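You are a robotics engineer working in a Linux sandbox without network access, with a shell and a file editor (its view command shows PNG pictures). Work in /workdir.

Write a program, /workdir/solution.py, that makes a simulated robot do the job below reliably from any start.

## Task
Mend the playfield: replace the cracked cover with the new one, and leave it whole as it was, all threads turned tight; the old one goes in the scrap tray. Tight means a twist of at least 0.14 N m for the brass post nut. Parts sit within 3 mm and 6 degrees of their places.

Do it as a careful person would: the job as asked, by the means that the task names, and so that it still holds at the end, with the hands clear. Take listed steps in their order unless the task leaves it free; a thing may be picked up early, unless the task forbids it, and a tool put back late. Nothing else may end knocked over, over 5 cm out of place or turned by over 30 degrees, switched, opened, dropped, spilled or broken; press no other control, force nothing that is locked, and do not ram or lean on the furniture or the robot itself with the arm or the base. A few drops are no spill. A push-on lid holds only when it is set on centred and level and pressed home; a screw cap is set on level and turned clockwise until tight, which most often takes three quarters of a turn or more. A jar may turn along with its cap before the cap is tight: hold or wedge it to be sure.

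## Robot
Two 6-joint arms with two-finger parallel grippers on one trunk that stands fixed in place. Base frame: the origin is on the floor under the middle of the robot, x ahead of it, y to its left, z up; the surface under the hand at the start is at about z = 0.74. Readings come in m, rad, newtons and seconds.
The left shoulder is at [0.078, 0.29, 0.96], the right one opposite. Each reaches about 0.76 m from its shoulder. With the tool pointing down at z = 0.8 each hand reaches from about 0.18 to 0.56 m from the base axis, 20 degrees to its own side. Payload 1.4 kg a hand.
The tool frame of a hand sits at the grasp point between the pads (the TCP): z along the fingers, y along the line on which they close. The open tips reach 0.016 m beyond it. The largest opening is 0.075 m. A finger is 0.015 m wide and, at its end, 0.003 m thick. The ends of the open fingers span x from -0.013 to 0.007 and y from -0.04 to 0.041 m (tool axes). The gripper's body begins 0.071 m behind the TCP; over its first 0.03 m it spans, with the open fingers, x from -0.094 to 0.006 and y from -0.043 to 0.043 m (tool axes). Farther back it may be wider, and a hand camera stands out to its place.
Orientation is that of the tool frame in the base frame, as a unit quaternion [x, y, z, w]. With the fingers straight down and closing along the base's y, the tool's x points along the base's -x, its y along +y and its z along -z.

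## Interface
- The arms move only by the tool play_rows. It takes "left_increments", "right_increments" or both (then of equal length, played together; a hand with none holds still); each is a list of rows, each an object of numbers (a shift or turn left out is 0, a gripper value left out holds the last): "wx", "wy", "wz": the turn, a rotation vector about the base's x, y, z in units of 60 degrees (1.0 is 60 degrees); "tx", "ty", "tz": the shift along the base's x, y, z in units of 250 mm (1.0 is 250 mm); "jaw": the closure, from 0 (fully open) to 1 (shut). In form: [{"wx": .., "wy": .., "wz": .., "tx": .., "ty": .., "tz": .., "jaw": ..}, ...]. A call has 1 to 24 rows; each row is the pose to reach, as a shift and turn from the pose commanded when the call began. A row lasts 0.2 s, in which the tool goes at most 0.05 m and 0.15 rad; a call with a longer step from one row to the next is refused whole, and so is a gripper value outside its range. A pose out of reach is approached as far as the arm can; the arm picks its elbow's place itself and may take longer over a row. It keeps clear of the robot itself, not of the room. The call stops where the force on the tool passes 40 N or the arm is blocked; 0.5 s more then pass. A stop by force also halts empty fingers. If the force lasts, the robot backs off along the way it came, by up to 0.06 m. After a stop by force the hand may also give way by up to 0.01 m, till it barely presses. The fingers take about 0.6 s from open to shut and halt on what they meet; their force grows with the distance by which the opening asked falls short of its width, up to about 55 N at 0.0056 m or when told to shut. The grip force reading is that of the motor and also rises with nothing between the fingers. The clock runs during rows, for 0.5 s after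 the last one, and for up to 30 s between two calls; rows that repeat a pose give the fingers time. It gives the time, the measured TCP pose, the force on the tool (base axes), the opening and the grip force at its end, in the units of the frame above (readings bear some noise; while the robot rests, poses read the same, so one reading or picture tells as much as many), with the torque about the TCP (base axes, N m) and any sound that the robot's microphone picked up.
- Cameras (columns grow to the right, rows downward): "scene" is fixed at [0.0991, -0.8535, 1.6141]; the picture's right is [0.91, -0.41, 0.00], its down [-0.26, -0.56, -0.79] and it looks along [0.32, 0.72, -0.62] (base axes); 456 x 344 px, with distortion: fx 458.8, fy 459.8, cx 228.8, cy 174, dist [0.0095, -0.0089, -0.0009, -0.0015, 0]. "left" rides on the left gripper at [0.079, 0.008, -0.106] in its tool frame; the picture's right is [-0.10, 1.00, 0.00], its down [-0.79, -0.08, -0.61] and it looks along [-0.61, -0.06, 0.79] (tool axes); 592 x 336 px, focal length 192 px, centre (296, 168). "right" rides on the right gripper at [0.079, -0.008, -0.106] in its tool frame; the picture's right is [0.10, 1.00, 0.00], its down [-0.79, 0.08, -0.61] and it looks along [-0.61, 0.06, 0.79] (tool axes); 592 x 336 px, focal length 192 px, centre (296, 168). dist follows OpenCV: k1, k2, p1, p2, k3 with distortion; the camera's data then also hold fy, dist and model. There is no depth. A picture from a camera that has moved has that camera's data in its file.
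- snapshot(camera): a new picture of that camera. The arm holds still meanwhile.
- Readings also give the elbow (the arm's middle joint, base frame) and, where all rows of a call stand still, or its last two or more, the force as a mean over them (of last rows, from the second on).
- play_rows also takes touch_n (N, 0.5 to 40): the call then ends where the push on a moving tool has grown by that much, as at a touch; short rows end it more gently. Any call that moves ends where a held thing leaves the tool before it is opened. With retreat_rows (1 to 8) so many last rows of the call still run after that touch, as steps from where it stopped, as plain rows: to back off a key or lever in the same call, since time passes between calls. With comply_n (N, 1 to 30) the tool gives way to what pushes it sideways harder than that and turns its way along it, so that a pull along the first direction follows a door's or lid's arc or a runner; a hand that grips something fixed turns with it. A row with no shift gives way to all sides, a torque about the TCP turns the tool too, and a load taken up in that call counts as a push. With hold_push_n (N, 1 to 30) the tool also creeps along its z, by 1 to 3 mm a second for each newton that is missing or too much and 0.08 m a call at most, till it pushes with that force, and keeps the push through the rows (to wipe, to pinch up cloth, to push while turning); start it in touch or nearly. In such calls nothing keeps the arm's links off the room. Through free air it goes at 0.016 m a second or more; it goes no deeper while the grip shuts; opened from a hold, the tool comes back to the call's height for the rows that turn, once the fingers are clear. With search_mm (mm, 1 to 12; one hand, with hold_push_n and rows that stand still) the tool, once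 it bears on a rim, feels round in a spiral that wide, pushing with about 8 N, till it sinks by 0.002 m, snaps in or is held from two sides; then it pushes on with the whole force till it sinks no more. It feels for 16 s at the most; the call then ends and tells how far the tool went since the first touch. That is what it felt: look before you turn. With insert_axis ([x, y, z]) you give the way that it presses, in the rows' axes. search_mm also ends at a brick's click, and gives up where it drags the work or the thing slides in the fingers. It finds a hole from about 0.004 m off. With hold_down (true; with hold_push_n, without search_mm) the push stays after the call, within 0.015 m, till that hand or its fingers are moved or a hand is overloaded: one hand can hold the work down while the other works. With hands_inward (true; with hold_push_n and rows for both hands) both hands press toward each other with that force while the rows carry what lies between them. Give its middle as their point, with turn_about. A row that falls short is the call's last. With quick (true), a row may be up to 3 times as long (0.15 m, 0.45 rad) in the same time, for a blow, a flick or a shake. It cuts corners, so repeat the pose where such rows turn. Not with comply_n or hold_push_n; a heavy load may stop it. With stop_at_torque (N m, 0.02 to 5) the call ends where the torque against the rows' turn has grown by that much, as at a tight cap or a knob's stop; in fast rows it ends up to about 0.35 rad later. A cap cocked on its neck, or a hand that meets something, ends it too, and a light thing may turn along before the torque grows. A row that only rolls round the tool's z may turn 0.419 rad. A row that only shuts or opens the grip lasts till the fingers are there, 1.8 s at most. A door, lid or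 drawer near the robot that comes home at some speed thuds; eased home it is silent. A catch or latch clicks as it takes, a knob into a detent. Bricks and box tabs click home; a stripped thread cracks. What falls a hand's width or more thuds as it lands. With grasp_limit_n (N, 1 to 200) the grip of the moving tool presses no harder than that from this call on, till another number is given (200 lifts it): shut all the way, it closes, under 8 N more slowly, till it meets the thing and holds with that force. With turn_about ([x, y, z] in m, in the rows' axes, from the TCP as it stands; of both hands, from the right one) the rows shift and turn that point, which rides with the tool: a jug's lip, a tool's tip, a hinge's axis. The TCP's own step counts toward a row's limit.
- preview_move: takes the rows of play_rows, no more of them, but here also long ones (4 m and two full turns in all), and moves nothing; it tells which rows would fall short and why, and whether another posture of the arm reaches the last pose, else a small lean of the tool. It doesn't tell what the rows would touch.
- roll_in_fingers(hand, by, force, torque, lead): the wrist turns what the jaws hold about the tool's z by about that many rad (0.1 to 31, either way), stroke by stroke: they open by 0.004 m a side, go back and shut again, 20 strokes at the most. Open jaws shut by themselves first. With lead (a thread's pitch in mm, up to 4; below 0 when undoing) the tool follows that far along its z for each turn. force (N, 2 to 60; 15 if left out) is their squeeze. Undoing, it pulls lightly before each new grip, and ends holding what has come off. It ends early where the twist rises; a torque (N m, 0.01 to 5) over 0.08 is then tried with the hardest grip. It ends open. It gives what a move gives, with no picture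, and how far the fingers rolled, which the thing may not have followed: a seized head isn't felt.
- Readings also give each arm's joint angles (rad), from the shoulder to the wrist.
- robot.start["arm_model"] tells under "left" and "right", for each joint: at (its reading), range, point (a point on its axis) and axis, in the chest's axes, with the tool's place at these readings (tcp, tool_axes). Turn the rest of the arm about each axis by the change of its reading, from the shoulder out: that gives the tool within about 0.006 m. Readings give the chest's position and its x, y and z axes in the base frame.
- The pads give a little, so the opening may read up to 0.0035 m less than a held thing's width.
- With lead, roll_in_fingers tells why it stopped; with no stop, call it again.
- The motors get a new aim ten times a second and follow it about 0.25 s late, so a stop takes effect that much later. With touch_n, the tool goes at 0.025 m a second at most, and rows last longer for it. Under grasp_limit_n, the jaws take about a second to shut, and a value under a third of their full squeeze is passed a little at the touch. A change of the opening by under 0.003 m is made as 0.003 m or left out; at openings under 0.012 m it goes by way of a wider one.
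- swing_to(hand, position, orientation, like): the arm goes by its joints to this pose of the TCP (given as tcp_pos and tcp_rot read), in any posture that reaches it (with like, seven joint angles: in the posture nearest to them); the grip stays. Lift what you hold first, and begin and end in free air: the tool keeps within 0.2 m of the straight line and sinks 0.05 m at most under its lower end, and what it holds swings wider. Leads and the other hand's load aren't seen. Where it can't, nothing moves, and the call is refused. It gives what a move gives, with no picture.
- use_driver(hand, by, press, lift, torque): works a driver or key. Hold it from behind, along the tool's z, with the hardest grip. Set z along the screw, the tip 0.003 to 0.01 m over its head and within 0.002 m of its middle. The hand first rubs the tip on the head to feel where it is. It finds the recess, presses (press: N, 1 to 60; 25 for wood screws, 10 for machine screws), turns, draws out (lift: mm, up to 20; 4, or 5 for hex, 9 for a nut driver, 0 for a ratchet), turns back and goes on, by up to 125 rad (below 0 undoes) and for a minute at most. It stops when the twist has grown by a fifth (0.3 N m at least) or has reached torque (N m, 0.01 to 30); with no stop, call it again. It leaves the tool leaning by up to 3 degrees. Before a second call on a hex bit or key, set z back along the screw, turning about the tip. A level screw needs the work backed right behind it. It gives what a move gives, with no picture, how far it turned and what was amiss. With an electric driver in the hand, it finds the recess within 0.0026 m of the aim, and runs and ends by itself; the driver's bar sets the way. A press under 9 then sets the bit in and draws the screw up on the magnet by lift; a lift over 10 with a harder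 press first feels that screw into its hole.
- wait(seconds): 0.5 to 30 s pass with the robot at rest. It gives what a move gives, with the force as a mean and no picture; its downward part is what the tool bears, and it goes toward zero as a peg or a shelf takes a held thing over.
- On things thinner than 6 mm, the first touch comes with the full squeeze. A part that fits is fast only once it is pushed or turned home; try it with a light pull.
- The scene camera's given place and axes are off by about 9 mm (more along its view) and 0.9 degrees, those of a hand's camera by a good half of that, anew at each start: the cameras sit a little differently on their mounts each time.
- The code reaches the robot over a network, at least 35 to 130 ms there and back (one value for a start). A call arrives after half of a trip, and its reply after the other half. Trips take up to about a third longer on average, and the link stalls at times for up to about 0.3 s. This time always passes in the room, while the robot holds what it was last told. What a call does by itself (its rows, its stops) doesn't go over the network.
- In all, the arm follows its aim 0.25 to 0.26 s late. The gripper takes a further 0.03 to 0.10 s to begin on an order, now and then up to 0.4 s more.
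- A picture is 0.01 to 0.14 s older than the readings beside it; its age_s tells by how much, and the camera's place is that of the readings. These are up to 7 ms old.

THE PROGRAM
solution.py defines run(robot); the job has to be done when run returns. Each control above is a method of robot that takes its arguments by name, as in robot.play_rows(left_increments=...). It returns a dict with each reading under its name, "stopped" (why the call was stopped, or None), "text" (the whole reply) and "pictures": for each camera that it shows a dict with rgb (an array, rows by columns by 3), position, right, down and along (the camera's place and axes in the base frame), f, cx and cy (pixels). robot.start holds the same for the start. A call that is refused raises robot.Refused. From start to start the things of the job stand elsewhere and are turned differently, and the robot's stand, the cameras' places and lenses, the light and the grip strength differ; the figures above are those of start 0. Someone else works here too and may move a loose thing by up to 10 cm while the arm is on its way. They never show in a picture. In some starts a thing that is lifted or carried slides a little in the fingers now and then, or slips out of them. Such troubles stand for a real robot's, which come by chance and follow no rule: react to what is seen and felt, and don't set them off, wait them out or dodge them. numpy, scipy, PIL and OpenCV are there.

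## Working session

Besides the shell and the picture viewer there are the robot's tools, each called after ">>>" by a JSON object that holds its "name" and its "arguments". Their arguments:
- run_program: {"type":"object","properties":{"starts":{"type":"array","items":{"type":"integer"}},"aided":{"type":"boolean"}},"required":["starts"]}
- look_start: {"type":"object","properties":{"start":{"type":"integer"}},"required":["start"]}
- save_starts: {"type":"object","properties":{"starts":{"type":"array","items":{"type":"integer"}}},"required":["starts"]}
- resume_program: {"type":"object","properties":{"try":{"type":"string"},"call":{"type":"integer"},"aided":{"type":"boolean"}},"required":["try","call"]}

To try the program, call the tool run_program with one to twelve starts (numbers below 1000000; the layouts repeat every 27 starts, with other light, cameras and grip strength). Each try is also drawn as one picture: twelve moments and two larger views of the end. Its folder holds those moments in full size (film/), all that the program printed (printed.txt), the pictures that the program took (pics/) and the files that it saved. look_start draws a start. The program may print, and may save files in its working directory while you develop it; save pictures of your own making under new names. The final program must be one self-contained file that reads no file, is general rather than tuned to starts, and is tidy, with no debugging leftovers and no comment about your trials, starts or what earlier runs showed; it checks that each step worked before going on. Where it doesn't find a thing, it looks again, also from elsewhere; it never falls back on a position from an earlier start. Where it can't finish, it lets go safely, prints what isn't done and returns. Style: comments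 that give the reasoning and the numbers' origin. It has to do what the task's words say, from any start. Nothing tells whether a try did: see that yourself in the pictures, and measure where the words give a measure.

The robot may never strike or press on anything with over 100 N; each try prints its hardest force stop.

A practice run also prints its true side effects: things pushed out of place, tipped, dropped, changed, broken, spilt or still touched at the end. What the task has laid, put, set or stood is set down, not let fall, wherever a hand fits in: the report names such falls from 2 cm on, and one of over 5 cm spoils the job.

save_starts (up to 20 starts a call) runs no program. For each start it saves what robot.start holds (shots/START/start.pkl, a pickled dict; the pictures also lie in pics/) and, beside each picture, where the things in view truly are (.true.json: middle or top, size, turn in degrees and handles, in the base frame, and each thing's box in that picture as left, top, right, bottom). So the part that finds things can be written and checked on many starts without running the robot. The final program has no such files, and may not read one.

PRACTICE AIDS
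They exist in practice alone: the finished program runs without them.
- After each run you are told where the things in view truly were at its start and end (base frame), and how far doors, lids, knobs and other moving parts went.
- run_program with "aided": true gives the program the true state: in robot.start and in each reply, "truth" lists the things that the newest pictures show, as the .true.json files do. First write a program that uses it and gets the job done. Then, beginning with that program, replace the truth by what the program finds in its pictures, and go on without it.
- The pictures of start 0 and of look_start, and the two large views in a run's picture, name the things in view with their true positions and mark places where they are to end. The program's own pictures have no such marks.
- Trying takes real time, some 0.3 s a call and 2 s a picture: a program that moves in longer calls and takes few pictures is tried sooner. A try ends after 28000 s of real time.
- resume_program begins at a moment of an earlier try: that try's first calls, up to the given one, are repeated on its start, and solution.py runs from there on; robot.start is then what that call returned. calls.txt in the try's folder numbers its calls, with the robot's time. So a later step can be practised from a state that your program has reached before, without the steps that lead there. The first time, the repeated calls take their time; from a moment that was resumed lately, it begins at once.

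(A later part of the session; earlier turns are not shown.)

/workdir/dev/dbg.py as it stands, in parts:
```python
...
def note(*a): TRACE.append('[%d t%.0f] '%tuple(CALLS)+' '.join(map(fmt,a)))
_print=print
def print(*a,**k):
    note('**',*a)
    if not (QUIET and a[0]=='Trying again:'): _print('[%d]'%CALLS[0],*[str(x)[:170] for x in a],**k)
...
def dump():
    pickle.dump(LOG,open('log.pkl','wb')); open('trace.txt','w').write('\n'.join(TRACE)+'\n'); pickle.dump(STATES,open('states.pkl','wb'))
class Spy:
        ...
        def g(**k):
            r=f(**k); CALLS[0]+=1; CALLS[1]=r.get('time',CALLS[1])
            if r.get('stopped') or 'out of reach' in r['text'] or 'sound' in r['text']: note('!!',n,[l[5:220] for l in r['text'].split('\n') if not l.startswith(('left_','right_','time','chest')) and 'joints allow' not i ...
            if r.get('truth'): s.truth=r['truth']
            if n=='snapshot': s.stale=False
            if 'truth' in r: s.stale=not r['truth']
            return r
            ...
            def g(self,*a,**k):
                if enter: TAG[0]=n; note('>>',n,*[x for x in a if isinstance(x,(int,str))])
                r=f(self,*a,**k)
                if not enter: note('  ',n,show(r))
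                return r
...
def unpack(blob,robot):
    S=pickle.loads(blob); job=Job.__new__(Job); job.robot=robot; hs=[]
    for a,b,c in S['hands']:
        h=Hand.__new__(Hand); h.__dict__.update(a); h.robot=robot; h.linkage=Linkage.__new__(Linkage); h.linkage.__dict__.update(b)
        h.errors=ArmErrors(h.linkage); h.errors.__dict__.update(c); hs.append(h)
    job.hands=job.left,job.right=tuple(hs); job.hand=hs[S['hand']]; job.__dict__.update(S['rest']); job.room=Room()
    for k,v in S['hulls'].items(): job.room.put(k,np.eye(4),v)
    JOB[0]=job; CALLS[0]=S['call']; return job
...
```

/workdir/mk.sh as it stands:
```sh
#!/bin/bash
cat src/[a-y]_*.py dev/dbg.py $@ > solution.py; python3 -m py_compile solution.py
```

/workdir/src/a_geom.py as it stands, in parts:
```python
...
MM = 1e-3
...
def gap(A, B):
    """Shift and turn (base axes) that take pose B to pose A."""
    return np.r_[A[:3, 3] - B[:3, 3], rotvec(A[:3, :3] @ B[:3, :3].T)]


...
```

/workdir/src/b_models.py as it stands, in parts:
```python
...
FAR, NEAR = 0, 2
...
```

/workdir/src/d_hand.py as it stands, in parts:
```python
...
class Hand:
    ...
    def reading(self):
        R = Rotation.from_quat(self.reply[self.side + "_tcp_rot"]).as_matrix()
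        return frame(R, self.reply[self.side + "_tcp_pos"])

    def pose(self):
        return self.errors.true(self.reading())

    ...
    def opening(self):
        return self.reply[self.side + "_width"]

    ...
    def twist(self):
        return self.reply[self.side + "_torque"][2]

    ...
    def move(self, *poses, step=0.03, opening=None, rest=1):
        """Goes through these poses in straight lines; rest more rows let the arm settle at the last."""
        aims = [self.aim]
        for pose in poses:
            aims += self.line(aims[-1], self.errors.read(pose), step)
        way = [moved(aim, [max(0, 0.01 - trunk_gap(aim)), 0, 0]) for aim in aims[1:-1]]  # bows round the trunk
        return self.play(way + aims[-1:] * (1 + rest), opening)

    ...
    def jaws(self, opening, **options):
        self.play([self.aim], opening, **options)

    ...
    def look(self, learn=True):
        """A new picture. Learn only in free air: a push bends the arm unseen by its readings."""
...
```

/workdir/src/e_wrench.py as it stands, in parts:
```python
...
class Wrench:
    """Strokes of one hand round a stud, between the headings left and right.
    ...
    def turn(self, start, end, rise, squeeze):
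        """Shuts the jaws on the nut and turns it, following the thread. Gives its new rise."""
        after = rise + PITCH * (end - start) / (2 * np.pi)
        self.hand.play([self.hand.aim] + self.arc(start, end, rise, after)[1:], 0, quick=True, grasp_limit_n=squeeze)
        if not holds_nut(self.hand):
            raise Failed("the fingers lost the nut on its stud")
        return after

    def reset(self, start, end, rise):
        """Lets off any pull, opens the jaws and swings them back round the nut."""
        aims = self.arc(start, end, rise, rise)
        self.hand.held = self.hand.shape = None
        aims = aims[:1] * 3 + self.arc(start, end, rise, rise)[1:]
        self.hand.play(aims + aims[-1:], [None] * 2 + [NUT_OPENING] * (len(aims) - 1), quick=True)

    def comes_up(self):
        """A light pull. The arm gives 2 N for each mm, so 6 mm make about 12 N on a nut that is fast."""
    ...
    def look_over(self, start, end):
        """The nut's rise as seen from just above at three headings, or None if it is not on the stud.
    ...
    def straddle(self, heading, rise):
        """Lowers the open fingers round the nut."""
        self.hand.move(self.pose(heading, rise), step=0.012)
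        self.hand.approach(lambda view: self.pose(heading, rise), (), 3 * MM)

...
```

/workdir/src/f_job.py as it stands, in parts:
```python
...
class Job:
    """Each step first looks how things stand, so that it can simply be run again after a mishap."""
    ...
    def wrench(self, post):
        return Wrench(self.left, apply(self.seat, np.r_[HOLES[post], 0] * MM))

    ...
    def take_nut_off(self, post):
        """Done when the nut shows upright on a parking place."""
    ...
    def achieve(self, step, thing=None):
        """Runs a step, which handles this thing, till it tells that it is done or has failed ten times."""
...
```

```bash
cd /workdir && sed -n 420,747p src/f_job.py
```

```text
        return False

    def put_nut_on(self, post):
        """Done when the nut has been seen to run down its stud and has been felt to be tight."""
        wrench = self.wrench(post)
        if self.hand.held is not None:
            self.park_nut(post)
        rise = self.nut_on_stud(post, wrench, wrench.right, wrench.left)
        if rise is None:
            if not self.ready_nut(post):
                return False
            self.take_nut(post, [self.left], [wrench.lean])
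            caught = self.start_nut(wrench)
        else:
            wrench.straddle(wrench.left, THREAD - 3 * MM)
            caught = wrench.catches()
            if not caught:
                self.hand.held, self.hand.shape = inv(wrench.pose(0, 0)) @ frame(None, wrench.foot), NUT
        if not caught:
            raise Failed("a nut's thread does not catch")
        wrench.run_down()
        rise = wrench.look_over(wrench.right, wrench.left)
        if rise is not None and rise > THREAD / 2:
            wrench.look_over(wrench.left, wrench.right)
            wrench.undo(rise)
            raise Failed("a nut sticks on its thread")
        wrench.tighten()
        self.seen.pop(post)
        return True

    def retighten(self, post):
        """Two nuts clamp one cover, so tightening the second can leave the first slack: both are gone over again."""
        wrench = self.wrench(post)
        if self.hand.held is not None or wrench.look_over(wrench.right, wrench.left) is None:
            return self.put_nut_on(post)
        wrench.tighten()
        return True

    # -- covers

    def find_tray(self, near):
        """Looks for the tray, and notes its walls as in the way."""
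        for view, _ in self.lookouts(near):
            tray = self.tray_in(view)
            if tray is not None:
                self.seen["tray"] = tray
                return self.room.put("tray", tray, TRAY_WALLS)
        raise Failed("the scrap tray was not found")

    def tray_in(self, view):
        return find_tray(self.hand.past_load(view), self.seen.get("tray", level(self.spot(200, 0), yaw_of(self.field))))

    def find_cover(self, outline, near, kinds=()):
        """Pose of a cover that lies level on something or, having slipped, face down or propped up.

        kinds: (outline, plane) for further ways in which it may look.
        """
        ways = [(np.eye(3), z + COVER_THICK) for z in (TABLE, REST_TOP, FIELD_TOP, COVER_TOP - COVER_THICK)]
        ways += [(FACE_DOWN[:3, :3], z) for z in (TABLE, FIELD_TOP)]
        ways += [(rot(0.45 * rot(k * np.pi / 3 * UP)[0]), FIELD_TOP) for k in range(6)]
        for view, place in self.lookouts(near):
            planes = [(outline, frame(R, [*place[:2], z])) for R, z in ways]
            matches = (match for kind in [*kinds, *planes] for match in locate(view, *kind, 0.14, 1.4 * MM, 40))
            _, cover = best_match((count, pose) for count, pose in matches
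                                  if self.within(pose[:3, 3]) and apply(pose, COVER)[:, 2].min() > TABLE - 0.012
                                  and looks_new(view, pose) == (outline is NEW_COVER))
            if cover is not None:
                return cover
        raise Failed("a cover was not found")

    def find_new_cover(self, near):
        """Also notes its rest, which lies hidden under it at first and is light enough for a falling cover to shift."""
        cover = self.seen["new"] = self.find_cover(NEW_COVER, near)
        self.room.put("cover", cover, [COVER])
        resting = abs(cover[2, 3] - REST_TOP - COVER_THICK) < 5 * MM and tilt_of(cover) < 0.08
        if resting:
            self.seen.setdefault("rest", level([*cover[:2, 3], REST_TOP + COVER_THICK], yaw_of(cover)))
        elif "rest" in self.seen and not self.seated(cover):
            rest = find_rest(self.hand.look().without(self.field, [SLAB]).without(cover, [COVER]), self.seen["rest"])
            self.seen["rest"] = self.seen["rest"] if rest is None else rest
        if "rest" in self.seen:
            self.room.put("rest", self.seen["rest"], RAILS if resting else [*RAILS, PLATE])

    def cover_grips(self, cover):
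        """(cost, tool pose, opening) for the ways to take a cover by its edges, also where it lies propped up.

        The tips reach 5.5 mm below its underside, so as not to ride up over it, or just press on the ground.
        The jaws follow a slope by half at most, or the ground under the lower finger would lift the upper one off.
        """
        for (point, heading, opening, cost), turn in itertools.product(COVER_GRIPS, (0, 180)):
            middle = apply(cover, np.r_[point, -1.5] * MM)
            across = cover[:3, :3] @ rot(np.radians(heading + turn) * UP)[:, 1]
            slope = np.arcsin(across[2])
            for roll, lean in itertools.product((slope / 2, 0) if abs(slope) > 0.1 else (slope,), COVER_LEANS):
                depth = 7 * MM + 0.024 * abs(slope - roll)
                grip = (level(middle, np.arctan2(-across[0], across[1])) @ frame(rot([roll, 0, 0]))
                        @ grip_pose((tip_depth(lean) - depth) * UP, 0, lean))
                fingers = np.split(apply(grip, finger_points(opening * MM)), 2)
                tips = [finger[finger[:, 2].argmin()] for finger in fingers]
                lift = max(0, *(self.room.ground(tip, ["slab", "rest"]) - 2 * MM - tip[2] for tip in tips))
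                if lift < 7.5 * MM:
                    yield cost + abs(lean - LEANS[0]) + 0.5 * abs(roll), raised(grip, lift), opening * MM

    def cover_plan(self, cover, places):
        """(hand, tool pose, opening) for a grip that can also lay the cover at one of these poses, or None."""
        def options():
            for (cost, grip, opening), hand in itertools.product(self.cover_grips(cover), self.hands):
                merit = self.merit(hand, grip, opening)
                if merit > 0:
                    ends = (self.merit(hand, place @ inv(cover) @ grip, LET_GO) for place in places)
                    merit = min(merit, max(ends, default=0))
                yield merit, cost + self.repeats(grip) + 0.1 * (hand is not self.hand), hand, grip, opening
        return best(options())

    def stages(self, places):
        """Poses on the free table from which a hand can take a cover to one of these poses."""
        poses = [level(self.spot(*place) + COVER_THICK * UP, yaw_of(self.field) + turn)
                 for place in BENCHES for turn in (0, 1, -1)]
        poses = [pose @ FACE_DOWN if places[0][2, 2] < 0 else pose for pose in poses]
        return [pose for pose in poses
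                if self.room.distance(apply(pose, COVER)) > 0.016 and self.cover_plan(pose, places)]

    def touches(self, cover, shift):
        """(cost, place) for the fingertips that are to move a cover by this shift.

        Best they push its edge, from 9 mm behind it and in line with its middle. Pressed 4 mm (8 N)
        into its face, they draw it along by a part of their way, and the less the more it slopes.
        """
        middle, *holes = apply(cover, np.c_[np.vstack([HOLES.mean(0), HOLES]), np.zeros(4)] * MM)
        edges = apply(cover, COVER_EDGE)
        sides = ConvexHull(edges[:, :2]).equations
        yield 0.5 + 3 * np.hypot(*cover[:2, 2]), middle - 4 * MM * UP
        for tip in [middle, *((middle + hole) / 2 for hole in holes)]:
            lever = abs(np.cross(tip - middle, unit(shift))[2])
            while (sides @ [*tip[:2], 1]).max() < 9 * MM:
                tip = tip - shift / 20
            top = min(edges, key=lambda edge: norm((edge - tip)[:2]))[2]
            floor = max(self.room.ground(tip + part * shift, ["slab", "rest"]) for part in (0, 0.5, 1)) - 2 * MM
            if top > floor:
                yield 20 * lever, np.r_[tip[:2], max(top - 8 * MM, floor)]

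    def shift_cover(self, cover):
        """Moves a cover toward the most room, by a stroke of 5 cm with the shut fingers.

        15 mm is room enough for a finger. Between ways that are much alike, it keeps to the last one.
        """
        edges = apply(raised(cover, 4 * MM), COVER_EDGE)  # lifted clear of what it lies on

        def strokes():
            for shift in (0.05 * rot(way * UP)[:, 0] for way in np.arange(24) * np.pi / 12):
                freedom = np.mean([min(self.room.clearance(edges + part * shift), 0.015) for part in (0.25, 0.5, 0.8)])
                gain = 200 * freedom + 250 * shift @ self.stroke
                for cost, tip in self.touches(cover, shift):
                    if self.room.distance(np.linspace(tip, tip + shift, 3) + 0.012 * UP) > 3 * MM:
                        yield cost + 2 * self.repeats(frame(None, tip)) - gain, tip, shift

        def options(tip, shift):
            for hand in self.hands:
                for cost, heading, lean in self.stances(hand, tip, LEANS[::2]):
                    grip = grip_pose(tip + tip_depth(lean) * UP, heading, lean)
                    yield min(self.merit(hand, moved(grip, part * shift), 0) for part in (0, 0.5, 1)), cost, hand, grip
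        for _, tip, shift in sorted(strokes(), key=lambda stroke: stroke[0]):
            plan = best(options(tip, shift))
            if plan:
                (hand, grip), self.stroke = plan, shift
                self.tried.append(frame(None, tip))
                self.use(hand).travel(raised(grip, 0.035), CLEAR, 0)
                hand.approach(lambda view: grip, (0.014, 0), 4 * MM)
                hand.nudge(shift, 6 * MM, rest=1, touch_n=20)
                return hand.nudge(0.015 * UP - shift / 10)

    def take_cover(self, name, outline, places):
        """Picks a cover up in a grip that serves for one of these poses, or else for a stage on the way."""
        cover, looks = self.seen[name], itertools.count()

        def follow(view):
            found = refit(view, outline, self.seen[name])
            if found is None or norm(gap(found, self.seen[name])[:3]) > 0.012:
                if next(looks) == 0 and cover is not self.seat:  # from closer up the fingers may hide too much of it
                    raise Failed("a cover is not where it was")
            elif cover is not self.seat:
                self.seen[name] = found
                next(looks)
            return self.seen[name] @ inv(cover) @ grip
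        self.other_nuts(None)
        plan = self.cover_plan(cover, places) or self.cover_plan(cover, self.stages(places))
        fallen = apply(cover, COVER)[:, 2].min() < self.room.ground(cover[:3, 3], ["slab"]) + 6 * MM
        if plan is None or (fallen and self.attempt % 4 == 3):  # it may be caught on something
            self.shift_cover(cover)
            raise Failed("a cover had to be moved first")
        hand, grip, opening = plan
        self.tried.append(grip)
        self.use(hand).travel(raised(grip, 0.04), CLEAR, opening)
        hand.approach(follow, (0.014, 0), 2.5 * MM)
        hand.jaws(0, grasp_limit_n=20)
        if not 0.025 < hand.opening() < 0.058:
            raise Failed("the fingers missed a cover")
        hand.held, hand.shape = inv(grip) @ cover, COVER
        hand.nudge(0.018 * UP, 4 * MM)
        self.see_held(outline, hand.look())

    def aim_cover(self, name, places):
        """The tool pose that lays the held cover at one of these poses. If there is none
        in this grip, the cover is laid on the table, to be taken anew."""
        def choose(places, weight):  # the grip was planned with a margin, some of which may be used up
            poses = [place @ inv(hand.held) for place in places]
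            return best((self.merit(hand, pose, LET_GO) + 0.25, weight * norm(gap(pose, self.field)[:2]), pose)
                        for pose in poses)
        hand = self.hand
        plan = choose(places, 0)
        if plan:
            return plan[0]
        plan = choose(self.stages(places), 5)  # near the playfield, by which the hands' cameras find their place
        if plan is None:
            raise Failed("no place was found for a cover")
        self.seen[name] = self.lower(plan[0], TABLE)
        hand.release(LET_GO)
        return None

    def see_held(self, outline, view):
        """Notes how the cover now sits in the fingers."""
        cover = refit(view, outline, view.tool @ self.hand.held, (5 * MM, 0.15))
        if cover is not None:
            self.hand.held = inv(view.tool) @ cover
        return cover is not None

    def beds(self):
        """The old cover's poses as it is let go in the tray; 6 mm off the middle sideways centres the fingers."""
        way_up = FACE_DOWN if self.seen["old"][2, 2] < 0 else np.eye(4)
        middle = raised(self.seen["tray"], COVER_THICK + 7.5 * MM)
        return [middle @ frame(rot(yaw * UP)) @ way_up @ frame(None, [6 * MM, along, 0])
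                for yaw in (0, np.pi) for along in (0, 7 * MM, -7 * MM)]

    def scrap_old_cover(self):
        """Done when a picture shows the old cover lying in the tray."""
        if self.hand.held is None:
            self.find_tray(self.seen["tray"][:3, 3])
            scrapped = SCRAPPED_COVER, raised(self.seen["tray"], COVER_THICK)
            cover = self.find_cover(OLD_COVER, self.seen["old"][:3, 3], [scrapped])
            if np.all(np.abs(apply(inv(self.seen["tray"]) @ cover, COVER)) < [0.06, 0.09, 0.014]):  # within its walls
                return True
            self.seen["old"] = self.seat if self.seated(cover, 2) else cover
            self.take_cover("old", OLD_COVER, self.beds())
        hand, target = self.hand, self.aim_cover("old", self.beds())
        if target is None:
            return False
        self.carry(raised(target, 0.04))
        view = hand.look()
        cover, tray, before = target @ hand.held, self.tray_in(view), self.seen["tray"]
        self.see_held(OLD_COVER, view)
        if tray is None or norm(gap(tray, before)[:3]) > 0.012:
            self.find_tray(before[:3, 3])
            if norm(gap(self.seen["tray"], before)[:3]) > 0.012:
                return False
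        # The tips stay just off the floor, so as not to drag the tray; the cover is let go some 7 mm above it.
        self.seen["old"] = self.lower(moved(target, gap(cover, target @ hand.held)[:3]), TRAY_FLOOR + 2 * MM)
        hand.release(LET_GO)
        return False

    def seated(self, cover, slack=1):
        """With a slack of 1, well within the 3 mm and 6 degrees that the task allows."""
        error = gap(cover, self.seat) / slack
        return norm(error[:2]) < 2.5 * MM and abs(error[2]) < 2.2 * MM and norm(error[3:]) < np.radians(2.5)

    def fit_new_cover(self):
        """Done when a picture, taken with the fingers off it, shows the new cover on its seat."""
        if self.hand.held is None:
            self.find_new_cover(self.seen["new"][:3, 3])
            if self.seated(self.seen["new"]):
                return True
            if self.seen["new"][2, 2] < 0:
                raise Failed("the new cover lies face down")
            self.room.put("cover", self.seen["new"], [])
            self.take_cover("new", NEW_COVER, [self.seat])
        if self.aim_cover("new", [self.seat]) is None:
            return False
        hand, above = self.hand, STUD_HEIGHT + COVER_THICK + 4 * MM

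        def over_studs(view):
            if not self.see_held(NEW_COVER, view):
                raise Failed("the new cover does not show in the fingers")
            return raised(self.seat, above) @ inv(hand.held)
        self.carry(raised(self.seat, above + 3 * MM) @ inv(hand.held))
        hand.approach(over_studs, (), 0.9 * MM)
        hand.nudge(-(above + 1.5 * MM) * UP, 3 * MM, rest=1)
        view = hand.look(learn=False)
        over_studs(view)
        self.seen["new"] = view.tool @ hand.held
        if self.seen["new"][2, 3] > COVER_TOP + 5 * MM:
            raise Failed("the new cover does not go over the studs")
        hand.release(LET_GO)
        return False

    # -- the whole

    def achieve(self, step, thing=None):
        """Runs a step, which handles this thing, till it tells that it is done or has failed ten times."""
        self.attempt, self.tried, self.stroke, troubled = 0, [], np.zeros(3), False
        for _ in range(24):
            try:
                if troubled:
                    self.recover(thing)
                troubled = False
                if step():
                    return True
            except Failed as trouble:
                print("Trying again:", trouble)
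                self.attempt, troubled = self.attempt + 1, True
                if self.attempt == 10:
                    break
        return False


def run(robot):
    job = Job(robot)
    steps = [("find the playfield", job.survey), ("find the tray and the new cover", job.find_parts),
             ("take off the near nut", lambda: job.take_nut_off(NEAR), NEAR),
             ("take off the far nut", lambda: job.take_nut_off(FAR), FAR),
             ("scrap the old cover", job.scrap_old_cover, "old"), ("fit the new cover", job.fit_new_cover, "new"),
             ("put on the far nut", lambda: job.put_nut_on(FAR), FAR),
             ("put on the near nut", lambda: job.put_nut_on(NEAR), NEAR),
             ("tighten the far nut again", lambda: job.retighten(FAR), FAR),
             ("tighten the near nut again", lambda: job.retighten(NEAR), NEAR)]
    for k, (_, *step) in enumerate(steps):
        if not job.achieve(*step):
            print("Not done:", ", ".join(name for name, *_ in steps[k:]))
            break
    job.achieve(job.withdraw)
```

```bash
cd /workdir && cat dev/dbg.py; grep -n "THREAD\|PITCH\|STUD_HEIGHT\|^NUT\|^HEAD\|^BORE" src/b_models.py
```

```text
work=run


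import pickle, time, traceback
np.set_printoptions(precision=1, suppress=True, linewidth=170)
LOG=[]; TAG=['']; CALLS=[0,0]; TRACE=[]; JOB=[None]
def fmt(x):
    if isinstance(x,(float,np.floating)): return '%.3f'%x
    return str(x)
def note(*a): TRACE.append('[%d t%.0f] '%tuple(CALLS)+' '.join(map(fmt,a)))
_print=print
def print(*a,**k):
    note('**',*a)
    if not (QUIET and a[0]=='Trying again:'): _print('[%d]'%CALLS[0],*[str(x)[:170] for x in a],**k)
QUIET=False
_look=Hand.look
def _l(self,learn=True):
    v=_look(self,learn)
    LOG.append(dict(lag=gap(self.reading(),self.aim),learn=learn,side=self.side,t=self.reply['time'],rgb=cv2.imencode('.png',v.rgb.astype(np.uint8))[1],pose=v.pose,tool=v.tool,read=v.read,mount=self.mount,field=self.field,w=self.opening(),truth=getattr(self.robot,'truth',None),held=self.held,shape=self.shape,cam=dict(f=v.focal[0],fy=v.focal[1],cx=v.centre[0]+.5,cy=v.centre[1]+.5),call=CALLS[0],n=v.fix.count if v.fix else 0,tag=TAG[0],seen=dict(JOB[0].seen)))
    if not v.fix: note('  (no anchor)')
    return v
Hand.look=_l
def dump():
    pickle.dump(LOG,open('log.pkl','wb')); open('trace.txt','w').write('\n'.join(TRACE)+'\n'); pickle.dump(STATES,open('states.pkl','wb'))
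class Spy:
    def __init__(s,r): s._r=r; s.start=r.start; s.Refused=r.Refused; s.truth=r.start.get('truth'); s.stale=False
    def __getattr__(s,n):
        f=getattr(s._r,n)
        def g(**k):
            r=f(**k); CALLS[0]+=1; CALLS[1]=r.get('time',CALLS[1])
            if r.get('stopped') or 'out of reach' in r['text'] or 'sound' in r['text']: note('!!',n,[l[5:220] for l in r['text'].split('\n') if not l.startswith(('left_','right_','time','chest')) and 'joints allow' not in l])
            if r.get('truth'): s.truth=r['truth']
            if n=='snapshot': s.stale=False
            if 'truth' in r: s.stale=not r['truth']
            return r
        return g
def infield(T): return (apply(inv(JOB[0].field),T[:3,3] if np.ndim(T)==2 else T)/MM).round(0)
def show(r):
    if isinstance(r,np.ndarray) and r.shape==(4,4): return '%s tilt %.0f'%(infield(r),np.degrees(tilt_of(r)))
    if isinstance(r,float): return '%.1fmm'%(r*1e3)
    return r if isinstance(r,(bool,np.bool_,type(None))) else ''
def trace(cls,*names,enter=False):
    for n in names:
        def mk(f,n):
            def g(self,*a,**k):
                if enter: TAG[0]=n; note('>>',n,*[x for x in a if isinstance(x,(int,str))])
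                r=f(self,*a,**k)
                if not enter: note('  ',n,show(r))
                return r
            return g
        setattr(cls,n,mk(getattr(cls,n),n))
def after(cls,n,fn):
    f=getattr(cls,n)
    def g(self,*a,**k):
        r=f(self,*a,**k); fn(self,r,*a); return r
    setattr(cls,n,g)
trace(Job,'survey','find_parts','take_nut_off','scrap_old_cover','fit_new_cover','put_nut_on','retighten',enter=True)
trace(Job,'find_nut','ready_nut','lower')
def tnuts(job):
    T=job.robot.truth or []
    oc=[t for t in T if t['name']=='cracked cover']
    if not hasattr(job,'W') and oc: job.W=job.seat@inv(level([*oc[0]['centre'][:2],.796],np.radians(oc[0]['yaw'])))
    if not hasattr(job,'W'): return []
    if job.robot.stale: return 'stale'
    return [(infield(apply(job.W,t['centre'])).tolist(),round(t['tilt'])) for t in T if t['name']=='brass post nut' and job.within(apply(job.W,t['centre']))]
after(Job,'find_parts',lambda s,r,*a: tnuts(s))
after(Job,'nut_signs',lambda s,r,*a: note('   signs',[infield(x).tolist() for x in r],'true',tnuts(s)))
SC=[]
_bm=best_match
def best_match(m):
    r=_bm(m); SC.append(r[0]); return r
after(Job,'inspect',lambda s,r,*a: note('   inspect',infield(a[1]),'->',r is not None and (infield(apply(r,HEAD)).tolist(),round(np.degrees(tilt_of(r)))),'score %.0f'%SC[-1],'true',tnuts(s)))
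after(Job,'park_nut',lambda s,r,*a: note('   park_nut',show(s.seen[a[0]]),'lean %.0f'%np.degrees(np.arccos(-s.hand.pose()[2,2]))))
trace(Wrench,'look_over','catches','rise_of_held')
after(Job,'gauge_nut',lambda s,r,*a: note('   gauge',s.hand.held[:3,3]/MM))
after(Job,'__init__',lambda s,r,*a: JOB.__setitem__(0,s))
after(Wrench,'__init__',lambda s,r,*a: note('   wrench',np.degrees([s.lean,s.right,s.left])))
after(Wrench,'drag',lambda s,r,*a: note('   drag',r[0],'w',s.hand.opening()))
after(Hand,'calibrate',lambda s,r,*a: note('   calibrate',r,gap(s.mount,s.given_mount)[:3]/MM))
after(Job,'take_nut',lambda s,r,*a: note('   take_nut',s.hand.side,'lean %.0f'%np.degrees(np.arccos(-s.hand.pose()[2,2])),'rights %.0f'%np.degrees(righting_lean(s.hand.held)),'held',s.hand.held[:3,3]/MM,'w',s.hand.opening()))
after(Job,'take_cover',lambda s,r,*a: note('   take_cover',s.hand.side,'lean %.0f'%np.degrees(np.arccos(-s.hand.pose()[2,2])),'held',s.hand.held[:3,3]/MM,'w',s.hand.opening()))
after(Job,'tray_in',lambda s,r,*a: note('   tray',r is not None and (infield(r),round(np.degrees(yaw_of(inv(s.field)@r)))%180)))
after(Job,'see_held',lambda s,r,*a: note('   held',r,s.hand.held[:3,3]/MM,np.degrees(rotvec(s.hand.held[:3,:3]))))
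_ap=Hand.approach
def _a(s,find,h,tol):
    E=[]
    def f(v):
        T=find(v); E.append(gap(T,v.tool)[:3]/MM); return T
    try: return _ap(s,f,h,tol)
    finally: note('   approach',*E)
Hand.approach=_a
_cu=Wrench.comes_up
PULLS=[]
def _c(s):
    z=s.hand.reading()[2,3]; r=_cu(s); PULLS.append(round(float(s.hand.reading()[2,3]-z)*1e3,1))
    if r or TAG[0]=='put_nut_on': note('   pulls',len(PULLS),PULLS[-4:],max(PULLS[:-1],default=0)); PULLS.clear()
    return r
Wrench.comes_up=_c
STATES={}
def pack(job):
    hs=[({k:v for k,v in h.__dict__.items() if k not in ('robot','linkage','errors')},dict(h.linkage.__dict__),{k:v for k,v in h.errors.__dict__.items() if k!='linkage'}) for h in job.hands]
    for h in hs: h[0]['reply']={k:v for k,v in h[0]['reply'].items() if k not in('pictures','truth','arm_model')}
    return pickle.dumps(dict(hands=hs,hand=job.hands.index(job.hand),rest={k:v for k,v in job.__dict__.items() if k not in('robot','hands','left','right','hand','room')},hulls={k:[h.points for h in v] for k,v in job.room.hulls.items()},call=CALLS[0]))
def unpack(blob,robot):
    S=pickle.loads(blob); job=Job.__new__(Job); job.robot=robot; hs=[]
    for a,b,c in S['hands']:
        h=Hand.__new__(Hand); h.__dict__.update(a); h.robot=robot; h.linkage=Linkage.__new__(Linkage); h.linkage.__dict__.update(b)
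        h.errors=ArmErrors(h.linkage); h.errors.__dict__.update(c); hs.append(h)
    job.hands=job.left,job.right=tuple(hs); job.hand=hs[S['hand']]; job.__dict__.update(S['rest']); job.room=Room()
    for k,v in S['hulls'].items(): job.room.put(k,np.eye(4),v)
    JOB[0]=job; CALLS[0]=S['call']; return job
_ach=Job.achieve
def _ac(s,step,thing=None):
    def st():
        STATES[CALLS[0]]=pack(s); return step()
    return _ach(s,st,thing)
Job.achieve=_ac
_nu=Hand.nudge
def _dr(s,cover,_f=Job.shift_cover):
    def nu(h,d,*a,**k):
        if k.get('touch_n')==20: note('   DRAG',infield(cover),(s.field[:3,:3].T@d/MM).round(0)[:2],h.side,'tip',infield(apply(h.pose(),PAD)),'t%.0f'%np.degrees(tilt_of(cover)))
        return _nu(h,d,*a,**k)
    Hand.nudge=nu
    try: _f(s,cover)
    finally: Hand.nudge=_nu
Job.shift_cover=_dr
def _yw(s,T): return round(np.degrees(yaw_of(inv(s.field)@T)))
after(Job,'find_new_cover',lambda s,r,*a: note('   new',s.hand.side,LOG[-1]['n'],show(s.seen['new']),_yw(s,s.seen['new']),'rest',('rest' in s.seen) and (show(s.seen['rest']),_yw(s,s.seen['rest']))))
95:PITCH, THREAD = 0.8 * MM, 4.8 * MM  # an M5 thread, which a nut leaves after six turns
96:STUD_HEIGHT = 10 * MM  # the studs' tapered tips stand this far above the cover
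100:NUT, BORE = np.vstack([prism([(0, 0)], 10, 4, 14), prism([(0, 0)], 5.5, 0, 4)]), 13.2 * MM * UP
101:HEAD = 9 * MM * UP  # the middle of its knurled head
```

```bash
cd /workdir && cat > dev/e30.py <<'EOF'
# both nuts off, with the strokes logged
_t=Wrench.turn
def _turn(s,a,b,rise,sq):
    try: return _t(s,a,b,rise,sq)
    finally:
        h=s.hand; note('   turn',h.side,'rise %.1f'%(rise*1e3),'w %.1f'%(h.opening()*1e3),'lag',gap(h.reading(),h.aim)[:3]/MM,'F',np.array(h.reply['left_wrist_force']),'tw %.2f'%h.twist())
Wrench.turn=_turn
_cu2=Wrench.comes_up
def _c2(s):
    h=s.hand; z=h.reading()[2,3]; r=_cu2(s)
    note('   pull',r,'dz %.1f'%((h.reading()[2,3]-z)*1e3),'w %.1f'%(h.opening()*1e3),'lag',gap(h.reading(),h.aim)[:3]/MM,'F',np.array(h.reply['left_wrist_force']))
    return r
Wrench.comes_up=_c2
def exp(robot):
    job=Job(robot)
    for st in [(job.survey,),(job.find_parts,),(lambda: job.take_nut_off(NEAR),NEAR),(lambda: job.take_nut_off(FAR),FAR)]:
        ok=job.achieve(*st)
    print('OK' if ok else 'FAIL',job.attempt)
def run(robot):
    try: exp(Spy(robot))
    except Exception: _print(traceback.format_exc()[-350:])
    dump()
EOF
./mk.sh dev/e30.py
```

```text
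(no output)
```

>>> {"name": "run_program", "arguments": {"starts": [474], "aided": true}}

```text
start 474: the program ran to its end; ended at 371 s after 199 calls; force stops 4, the hardest at 43 N; side effects: sl nut0 is still touched; picture: runs/052_start474/film.png
truly, at the start (base frame, m): new cover middle [0.329, 0.163, 0.755], turned -45.0 degrees; brass post nut middle [0.543, 0.084, 0.803], turned -78.0 degrees; brass post nut middle [0.445, 0.027, 0.803], turned -78.0 degrees; cracked cover middle [0.494, 0.056, 0.794], turned -78.0 degrees; scrap top [0.535, -0.176, 0.744], turned -78.0 degrees; cover rest middle [0.319, 0.162, 0.747], turned -45.0 degrees; scrap tray middle [0.535, -0.176, 0.752], turned -78.0 degrees
truly, at the end (base frame, m): new cover middle [0.329, 0.163, 0.755], turned -45.0 degrees; brass post nut middle [0.543, 0.084, 0.806], turned -103.0 degrees; brass post nut middle [0.417, 0.077, 0.772], turned -142.0 degrees; cracked cover middle [0.493, 0.056, 0.794], turned -78.0 degrees; playfield leaflet middle [0.734, 0.069, 0.873], turned -78.0 degrees; cover rest middle [0.319, 0.162, 0.747], turned -45.0 degrees; scrap tray middle [0.535, -0.176, 0.752], turned -78.0 degrees; long shooter spring middle [0.573, -0.434, 0.784], turned -78.0 degrees; spring peg block middle [0.583, -0.482, 0.75], turned -78.0 degrees; shooter rod middle [0.621, -0.669, 0.841], turned -78.0 degrees
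[69] Trying again: the left arm stopped: stopped in row 15 (left hand): the force on the tool passed its limit at 43 N (the readings are from after the stop); the commanded pose is now the 
[71] Trying again: the left hand lost what it held
[88] Trying again: the fingers lost the nut on its stud
[105] Trying again: the fingers lost the nut on its stud
[128] Trying again: the fingers lost the nut on its stud
[146] Trying again: the fingers lost the nut on its stud
[161] Trying again: the fingers lost the nut on its stud
[181] Trying again: the left hand lost what it held
[197] Trying again: the left arm stopped: stopped in row 7 (left hand): the force on the tool passed its limit at 40 N (the readings are from after the stop); the commanded pose is now the m
[199] Trying again: the left arm stopped: stopped in row 3 (left hand): the force on the tool passed its limit at 40 N (the readings are from after the stop); the commanded pose is now the m
[199] FAIL 10
```

```bash
cd /workdir && cut -c1-210 runs/052_start474/trace.txt | head -150
```

```text
[0 t0] >> survey
[0 t0]    calibrate True [-2.7 -1.6 -1.7]
[0 t0]    calibrate True [-8.  -3.3  2.6]
[0 t0] >> find_parts
[3 t10]    tray (array([199.,  -1., -24.]), 0)
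[6 t18]    new left 203 [-172. -134.  -10.] tilt 0 33 rest ('[-172. -134.   -7.] tilt 0', 33)
[6 t18] >> take_nut_off 2
[6 t18]    wrench [  10. -135.   65.]
[12 t46]    look_over -0.2mm
[14 t48]    approach [ 0.6 -0.1 -0.5]
[15 t52]    turn left rise 0.0 w 18.6 lag [0.9 1.1 0.6] F [ 6.8 -3.6  1.5] tw -0.04
[16 t53]    pull False dz 1.0 w 18.6 lag [ 0.5  1.3 -5. ] F [ 0.1  0.3 -6.5]
[18 t61]    turn left rise 0.4 w 18.6 lag [ 0.7  0.5 -1.2] F [-0.6 -0.1  0. ] tw -0.08
[19 t62]    pull False dz 1.4 w 18.6 lag [ 0.6  0.6 -5.8] F [-11.2   7.6  -8.4]
[21 t70]    turn left rise 0.9 w 18.9 lag [ 0.2  0.2 -0.1] F [ 0.6  1.3 -0.2] tw -0.07
[22 t71]    pull False dz 1.0 w 18.9 lag [ 0.4  0.5 -5.1] F [-8.7  5.3 -9.2]
[24 t79]    turn left rise 1.3 w 18.9 lag [ 0.2 -0.  -0.4] F [-0.1 -0.3  0.6] tw -0.10
[25 t81]    pull False dz 1.1 w 18.9 lag [ 0.   0.4 -5.3] F [ 1.6 -0.8 -7.2]
[27 t89]    turn left rise 1.8 w 18.6 lag [0.4 0.4 0.7] F [-8.   5.8  0. ] tw -0.12
[28 t90]    pull False dz 1.3 w 18.6 lag [ 0.6 -0.1 -4.7] F [-8.7  5.9 -7.5]
[30 t98]    turn left rise 2.2 w 18.9 lag [ 0.3  0.  -0.7] F [-0.5  1.8  0.2] tw -0.04
[31 t100]    pull False dz 1.1 w 18.9 lag [ 0.1  0.  -5.6] F [-2.7  2.  -7. ]
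[33 t108]    turn left rise 2.7 w 18.6 lag [ 0.4  0.7 -1.4] F [-7.7  5.3 -0.4] tw -0.12
[34 t109]    pull False dz 1.0 w 18.6 lag [ 0.6  1.  -6.4] F [-11.6   7.8  -8. ]
[36 t117]    turn left rise 3.1 w 18.9 lag [ 0.7  0.9 -0.5] F [-10.4   5.9  -0.4] tw -0.12
[37 t119]    pull False dz 1.4 w 18.9 lag [ 0.6  0.2 -5.1] F [ 4.9 -2.8 -5. ]
[39 t127]    turn left rise 3.6 w 18.9 lag [ 0.2  0.2 -1.7] F [-8.1  5.1 -0.8] tw -0.08
[40 t128]    pull False dz 1.3 w 18.9 lag [ 0.4  0.  -6.4] F [-9.4  7.1 -7.5]
[42 t136]    turn left rise 4.0 w 18.6 lag [ 0.4  0.5 -1. ] F [-1.9  1.   0.2] tw -0.05
[43 t138]    pull False dz 1.3 w 18.6 lag [ 0.2  0.4 -5.7] F [-6.7  4.3 -9.3]
[45 t146]    turn left rise 4.4 w 18.6 lag [ 0.7  0.7 -0.5] F [-5.6  3.3  0.1] tw -0.04
[47 t149]    pulls 11 [1.4, 1.3, 1.3, 11.3] 1.400
[47 t149]    pull True dz 11.3 w 18.6 lag [-0.2  0.4 -1.2] F [ 1.9 -1.4 -1.9]
[50 t155]    lower [-72. -66.  -2.] tilt 0
[52 t158]    park_nut [-72. -66.   0.] tilt 0 lean 10
[53 t158] >> take_nut_off 0
[53 t158]    wrench [ 25.  -73.9  26.1]
[59 t166]    look_over 0.2mm
[63 t169]    approach [ 1.  -0.9 -2.4] [ 1.2 -1.   0.9]
[64 t171]    turn left rise 0.2 w 18.6 lag [-4.8  0.1 -5.3] F [-6.8  3.5 -7. ] tw -0.11
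[66 t174]    pulls 1 [7.5] 0
[66 t174]    pull True dz 7.5 w 18.6 lag [ 1.7 -2.9 -9.8] F [  2.5   0.  -13.2]
[69 t182] !! play_rows [' so far: 1, the hardest at 43 N', 'ed in row 15 (left hand): the force on the tool passed its limit at 43 N (the readings are from after the stop); the commanded pose is now the measure
[69 t182] ** Trying again: the left arm stopped: stopped in row 15 (left hand): the force on the tool passed its limit at 43 N (the readings are from after the stop); the commanded pose is now the measured one
[70 t183] >> take_nut_off 0
[71 t186] !! play_rows [' so far: 1, the hardest at 43 N', 'ed in row 6 (left hand): the held thing left the tool; the commanded pose is now the measured one']
[71 t186] ** Trying again: the left hand lost what it held
[73 t189] >> take_nut_off 0
[73 t189]    wrench [ 35.  -83.9  36.1]
[79 t197]    look_over 0.2mm
[83 t200]    approach [-0.7 -0.1 -2.2] [-0.3 -0.2 -0.4]
[84 t202]    turn left rise 0.2 w 18.6 lag [-2.4 -0.4 -1.4] F [-2.4  1.7  0.2] tw -0.05
[86 t205]    pull False dz 4.6 w 18.6 lag [ 0.7 -2.1 -8.8] F [  0.    0.6 -13. ]
[88 t211]    turn left rise 0.5 w 0.0 lag [ 5.5 -1.7  6.2] F [ 0.1 -0.2  8.6] tw -0.04
[88 t211] ** Trying again: the fingers lost the nut on its stud
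[90 t213] >> take_nut_off 0
[90 t213]    wrench [ 35.  -83.9  36.1]
[96 t219]    look_over 0.6mm
[100 t222]    approach [-0.9 -2.4 -3.4] [-1.3 -2.2 -0.6]
[101 t225]    turn left rise 0.6 w 18.9 lag [-5.4 -0.5 -3. ] F [-2.7  2.8 -1.4] tw -0.05
[103 t228]    pull False dz 5.9 w 18.6 lag [-0.4 -2.6 -9.1] F [ -7.2   5.  -11.2]
[105 t233]    turn left rise 0.9 w 0.0 lag [ 3.9 -0.5  6.1] F [-8.8  5.1  5.1] tw -0.05
[105 t233] ** Trying again: the fingers lost the nut on its stud
[107 t236] >> take_nut_off 0
[107 t236]    wrench [ 35.  -83.9  36.1]
[113 t242]    look_over 1.0mm
[119 t246]    approach [-1.4 -0.8 -2.8] [-0.1 -1.2  2.2] [-0.9 -1.   1.4]
[120 t249]    turn left rise 1.0 w 18.2 lag [-5.1  0.1 -4.4] F [-0.4  0.9 -0.3] tw -0.06
[122 t252]    pull False dz 6.2 w 18.2 lag [  0.   -2.8 -10.2] F [ -7.6   7.1 -14.9]
[124 t257]    turn left rise 1.3 w 18.2 lag [-4.1  0.9 -3.4] F [-7.5  5.4 -3.2] tw -0.05
[126 t260]    pull False dz 6.0 w 18.2 lag [ 0.3 -2.5 -9.4] F [ -6.7   4.9 -13.4]
[128 t266]    turn left rise 1.5 w 0.0 lag [1.6 1.7 4. ] F [-8.   5.6  2.3] tw -0.08
[128 t266] ** Trying again: the fingers lost the nut on its stud
[130 t268] >> take_nut_off 0
[130 t268]    wrench [ 35.  -83.9  36.1]
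[136 t275]    look_over 1.7mm
[138 t277]    approach [-1.3 -1.2 -1.5]
[139 t279]    turn left rise 1.7 w 18.6 lag [-4.6  0.7 -2.9] F [-10.6   7.4  -3. ] tw -0.07
[141 t282]    pull False dz 6.2 w 18.6 lag [ 0.3 -2.6 -8.7] F [ -4.    2.5 -11.1]
[143 t288]    turn left rise 1.9 w 18.2 lag [ 0.3 -0.7  1.3] F [ 5.1 -4.   5.6] tw -0.03
[144 t289]    pull False dz 1.5 w 18.2 lag [ 0.7 -1.6 -4.5] F [-6.4  5.5 -6.2]
[146 t296]    turn left rise 2.2 w 0.0 lag [-1.9  3.   3.2] F [-4.1  2.8  2. ] tw -0.02
[146 t296] ** Trying again: the fingers lost the nut on its stud
[148 t299] >> take_nut_off 0
[148 t299]    wrench [ 35.  -83.9  36.1]
[154 t305]    look_over 2.2mm
[156 t307]    approach [-1.3 -0.7 -1.8]
[157 t310]    turn left rise 2.2 w 18.9 lag [-3.2  0.2 -1.1] F [-0.4  0.1 -0.2] tw -0.07
[159 t312]    pull False dz 4.6 w 18.9 lag [ 0.3 -2.6 -8.5] F [ -5.8   6.  -11. ]
[161 t318]    turn left rise 2.5 w 0.0 lag [1.7 0.1 4.6] F [ 4.7 -3.4  7.4] tw -0.05
[161 t318] ** Trying again: the fingers lost the nut on its stud
[163 t320] >> take_nut_off 0
[163 t320]    wrench [ 35.  -83.9  36.1]
[169 t327]    look_over 2.6mm
[173 t330]    approach [-0.7 -1.1 -2.2] [-0.9 -1.1 -1. ]
[174 t332]    turn left rise 2.6 w 18.2 lag [-4.6  0.4 -2.9] F [-10.9   7.6  -3. ] tw -0.09
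[176 t335]    pull False dz 6.3 w 18.2 lag [-0.1 -2.9 -8.6] F [ -8.    7.1 -12.5]
[178 t341]    turn left rise 2.9 w 18.2 lag [-5.8  0.4 -4.6] F [-0.5 -0.9  0.4] tw -0.05
[180 t344]    pulls 9 [1.5, 4.6, 6.3, 7.0] 6.300
[180 t344]    pull True dz 7.0 w 18.2 lag [-0.  -2.8 -9.6] F [ -8.7   6.4 -12.1]
[181 t346] !! play_rows [' so far: 2, the hardest at 43 N', 'ed in row 6 (left hand): the force on the tool passed its limit at 40 N (the readings are from after the stop); the commanded pose is now the measure
[181 t346] ** Trying again: the left hand lost what it held
[183 t349] >> take_nut_off 0
[183 t349]    wrench [ 35.  -83.9  36.1]
[189 t356]    look_over 3.1mm
[193 t359]    approach [ 1.8 -4.3  0.7] [ 1.7 -2.   1.9]
[194 t361]    turn left rise 3.1 w 18.6 lag [-6.9  1.4 -6.5] F [-6.1  4.8 -3.4] tw -0.07
[196 t364]    pulls 1 [7.6] 0
[196 t364]    pull True dz 7.6 w 18.6 lag [ -0.1  -2.2 -10.9] F [ -6.4   5.5 -12. ]
[197 t368] !! play_rows [' so far: 3, the hardest at 43 N', 'ed in row 7 (left hand): the force on the tool passed its limit at 40 N (the readings are from after the stop); the commanded pose is now the measure
[197 t368] ** Trying again: the left arm stopped: stopped in row 7 (left hand): the force on the tool passed its limit at 40 N (the readings are from after the stop); the commanded pose is now the measured one
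[198 t369] >> take_nut_off 0
[199 t371] !! play_rows [' so far: 4, the hardest at 43 N', 'ed in row 3 (left hand): the force on the tool passed its limit at 40 N (the readings are from after the stop); the commanded pose is now the measure
[199 t371] ** Trying again: the left arm stopped: stopped in row 3 (left hand): the force on the tool passed its limit at 40 N (the readings are from after the stop); the commanded pose is now the measured one
[199 t371] ** FAIL 10
```

```bash
cd /workdir && cat > dev/e31.py <<'EOF'
# resume at the far nut; measure the true tool pose through the strokes
def exp(robot):
    job=unpack(pickle.load(open('/workdir/runs/052_start474/states.pkl','rb'))[73],robot)
    for h in job.hands: h.reply=robot.start
    h=job.left; w=job.wrench(FAR)
    def m(tag,heading,rise):
        v=h.look(learn=False); g=gap(v.tool,w.pose(heading,rise)); r=gap(v.tool,h.pose())
        note(tag,'true-want',g[:3]/MM,np.degrees(g[3:]),'true-model',r[:3]/MM,np.degrees(r[3:]),'lag',gap(h.reading(),h.aim)[:3]/MM,np.degrees(gap(h.reading(),h.aim)[3:]),'w %.1f'%(h.opening()*1e3),'n',v.fix.count if v.fix else 0,'q',np.degrees(h.reply['left_joint angles']).round(0))
    rise=w.look_over(w.left,w.right); w.straddle(w.right,rise); m('straddle',w.right,rise)
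    for k in range(3):
        h.jaws(0,grasp_limit_n=30); m('shut    ',w.right,rise)
        try: rise=w.turn(w.right,w.left,rise,30)
        except Failed: note('lost')
        m('turned  ',w.left,rise)
        w.comes_up(); m('pulled  ',w.left,rise)
        w.reset(w.left,w.right,rise); m('reset   ',w.right,rise)
    for hd in np.linspace(w.right,w.left,5):
        h.move(w.pose(hd,rise)); m('open %4.0f'%np.degrees(hd),hd,rise)
    for hd in np.linspace(w.left,w.right,5)[1:]:
        h.move(w.pose(hd,rise)); m('open %4.0f'%np.degrees(hd),hd,rise)
def run(robot):
    try: exp(Spy(robot))
    except Exception: _print(traceback.format_exc()[-350:])
    dump()
EOF
./mk.sh dev/e31.py; cat src/a_geom.py | sed -n 60,162p
```

```text
    """Shift and turn (base axes) that take pose B to pose A."""
    return np.r_[A[:3, 3] - B[:3, 3], rotvec(A[:3, :3] @ B[:3, :3].T)]


def moved(T, d):
    """Pose T after a shift d[:3] and, if given, a turn d[3:] about its own origin."""
    return frame(rot(d[3:]) @ T[:3, :3] if len(d) > 3 else T[:3, :3], T[:3, 3] + d[:3])


def raised(T, dz):
    return moved(T, dz * UP)


def yaw_of(T):
    return np.arctan2(T[1, 0] - T[0, 1], T[0, 0] + T[1, 1])


def tilt_of(T):
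    return np.arccos(np.clip(T[2, 2], -1, 1))


def wrap(angle):
    return (angle + np.pi) % (2 * np.pi) - np.pi


def norm(v):
    return float(np.linalg.norm(v))


def unit(v):
    return v / (np.linalg.norm(v, axis=-1, keepdims=True) + 1e-12)


def tool_pose(point, heading, lean, tool_point=(0, 0, 0)):
    """Tool pose that brings tool_point to point, with the jaws closing along a level line.

    The camera sits behind the fingers as seen along the heading, and the fingers
    lean from straight down toward the heading.
    """
    R = rot([0, 0, heading]) @ rot([0, -lean, 0]) @ np.diag([-1.0, 1.0, -1.0])
    return frame(R, np.asarray(point, float) - R @ np.asarray(tool_point, float))


# ---------------------------------------------------------------- arm kinematics

class Linkage:
    """Closed-form posture of one arm; the link lengths come from the robot's arm_model."""

    def __init__(self, start, side):
        model = start["arm_model"][side]
        joints = [0, 1, 3, 4, 5, 6]  # the third entry is a dummy without an axis
        points = np.array(model["point"])[joints] + start["chest position"]
        axes = np.array(model["axis"])[joints]
        at = np.array(model["at"])[joints]
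        self.limits = np.array(model["range"])[joints]
        self.base = np.r_[points[0, :2], points[1, 2]]
        self.offset = norm(points[1] - self.base)
        upper, fore = points[2] - points[1], points[3] - points[2]
        self.upper, self.fore = norm(upper), norm(fore)
        self.straight = at[2] - np.arccos(unit(upper) @ unit(fore))  # elbow reading at full stretch
        centre = points[4] + axes[4] * (axes[4] @ (points[5] - points[4]))  # the last two axes meet here
        self.link = norm(centre - points[3])
        self.tool = np.array(model["tool_axes"]) @ (np.add(model["tcp"], start["chest position"]) - centre)

    def posture(self, T):
        """(room, axes, points): the least angle to a joint's end, and the joints' lines."""
        R = T[:3, :3]
        centre = T[:3, 3] - R @ self.tool
        out = unit((centre - self.base) * [1, 1, 0])
        side = np.array([-out[1], out[0], 0.0])
        pitch = np.arctan2(R[:, 2] @ out, R[2, 2]) % (2 * np.pi)
        link = np.sin(pitch) * out + np.cos(pitch) * UP
        ahead = np.sin(pitch) * UP - np.cos(pitch) * out
        wrist, shoulder = centre - self.link * link, self.base + self.offset * out
        r, h = (wrist - shoulder) @ out, wrist[2] - shoulder[2]
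        cos = (r * r + h * h - self.upper ** 2 - self.fore ** 2) / (2 * self.upper * self.fore)
        bend = np.arccos(np.clip(cos, -1, 1))
        lift = np.arctan2(r, h) - np.arctan2(self.fore * np.sin(bend), self.upper + self.fore * np.cos(bend))
        q = np.array([lift, bend + self.straight, pitch - lift - bend - self.straight,
                      np.pi / 2 + np.arcsin(np.clip(R[:, 2] @ side, -1, 1)),
                      np.arctan2(R[:, 1] @ ahead, -R[:, 0] @ ahead)])
        # Near full stretch the arm is stiff and its force reading poor: 0.3 rad counts as the elbow's end.
        room = min((q - self.limits[1:, 0]).min(), (self.limits[1:, 1] - q).min(), bend - 0.3 - max(cos - 1, 0))
        elbow = shoulder + self.upper * (np.sin(lift) * out + np.cos(lift) * UP)
        return (room, np.array([UP, side, side, side, ahead, R[:, 2]]),
                np.array([self.base, shoulder, elbow, wrist, centre, centre]))

    def outward(self, point):
        return np.arctan2(point[1] - self.base[1], point[0] - self.base[0])

    def heading(self, T):
        """The direction square to the closing line, within half a turn of the arm's own."""
        out = self.outward(T[:3, 3])
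        return out + wrap(np.arctan2(-T[0, 1], T[1, 1]) - out)

    def room(self, *poses):
        return min(self.posture(T)[0] for T in poses)

    def jacobian(self, T):
        _, axes, points = self.posture(T)
        return np.vstack([np.cross(axes, T[:3, 3] - points).T, axes.T])
```

>>> {"name": "resume_program", "arguments": {"try": "052_start474", "call": 73, "aided": true}}

```text
start 474: the program ran to its end; ended at 246 s after 54 calls; force stops 1, the hardest at 43 N; side effects: none; picture: runs/053_start474/film.png
truly, at the start (base frame, m): new cover middle [0.329, 0.163, 0.755], turned -45.0 degrees; brass post nut middle [0.543, 0.084, 0.803], turned -78.0 degrees; brass post nut middle [0.445, 0.027, 0.803], turned -78.0 degrees; cracked cover middle [0.494, 0.056, 0.794], turned -78.0 degrees; scrap top [0.535, -0.176, 0.744], turned -78.0 degrees; cover rest middle [0.319, 0.162, 0.747], turned -45.0 degrees; scrap tray middle [0.535, -0.176, 0.752], turned -78.0 degrees
truly, at the end (base frame, m): new cover middle [0.329, 0.163, 0.755], turned -45.0 degrees; brass post nut middle [0.543, 0.084, 0.804], turned -44.0 degrees; brass post nut middle [0.417, 0.077, 0.772], turned -142.0 degrees; cracked cover middle [0.493, 0.056, 0.794], turned -78.0 degrees; playfield leaflet middle [0.734, 0.069, 0.873], turned -78.0 degrees; cover rest middle [0.319, 0.162, 0.747], turned -45.0 degrees; scrap tray middle [0.535, -0.176, 0.752], turned -78.0 degrees; long shooter spring middle [0.573, -0.434, 0.784], turned -78.0 degrees; spring peg block middle [0.583, -0.482, 0.75], turned -78.0 degrees; shooter rod middle [0.621, -0.669, 0.841], turned -78.0 degrees
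```

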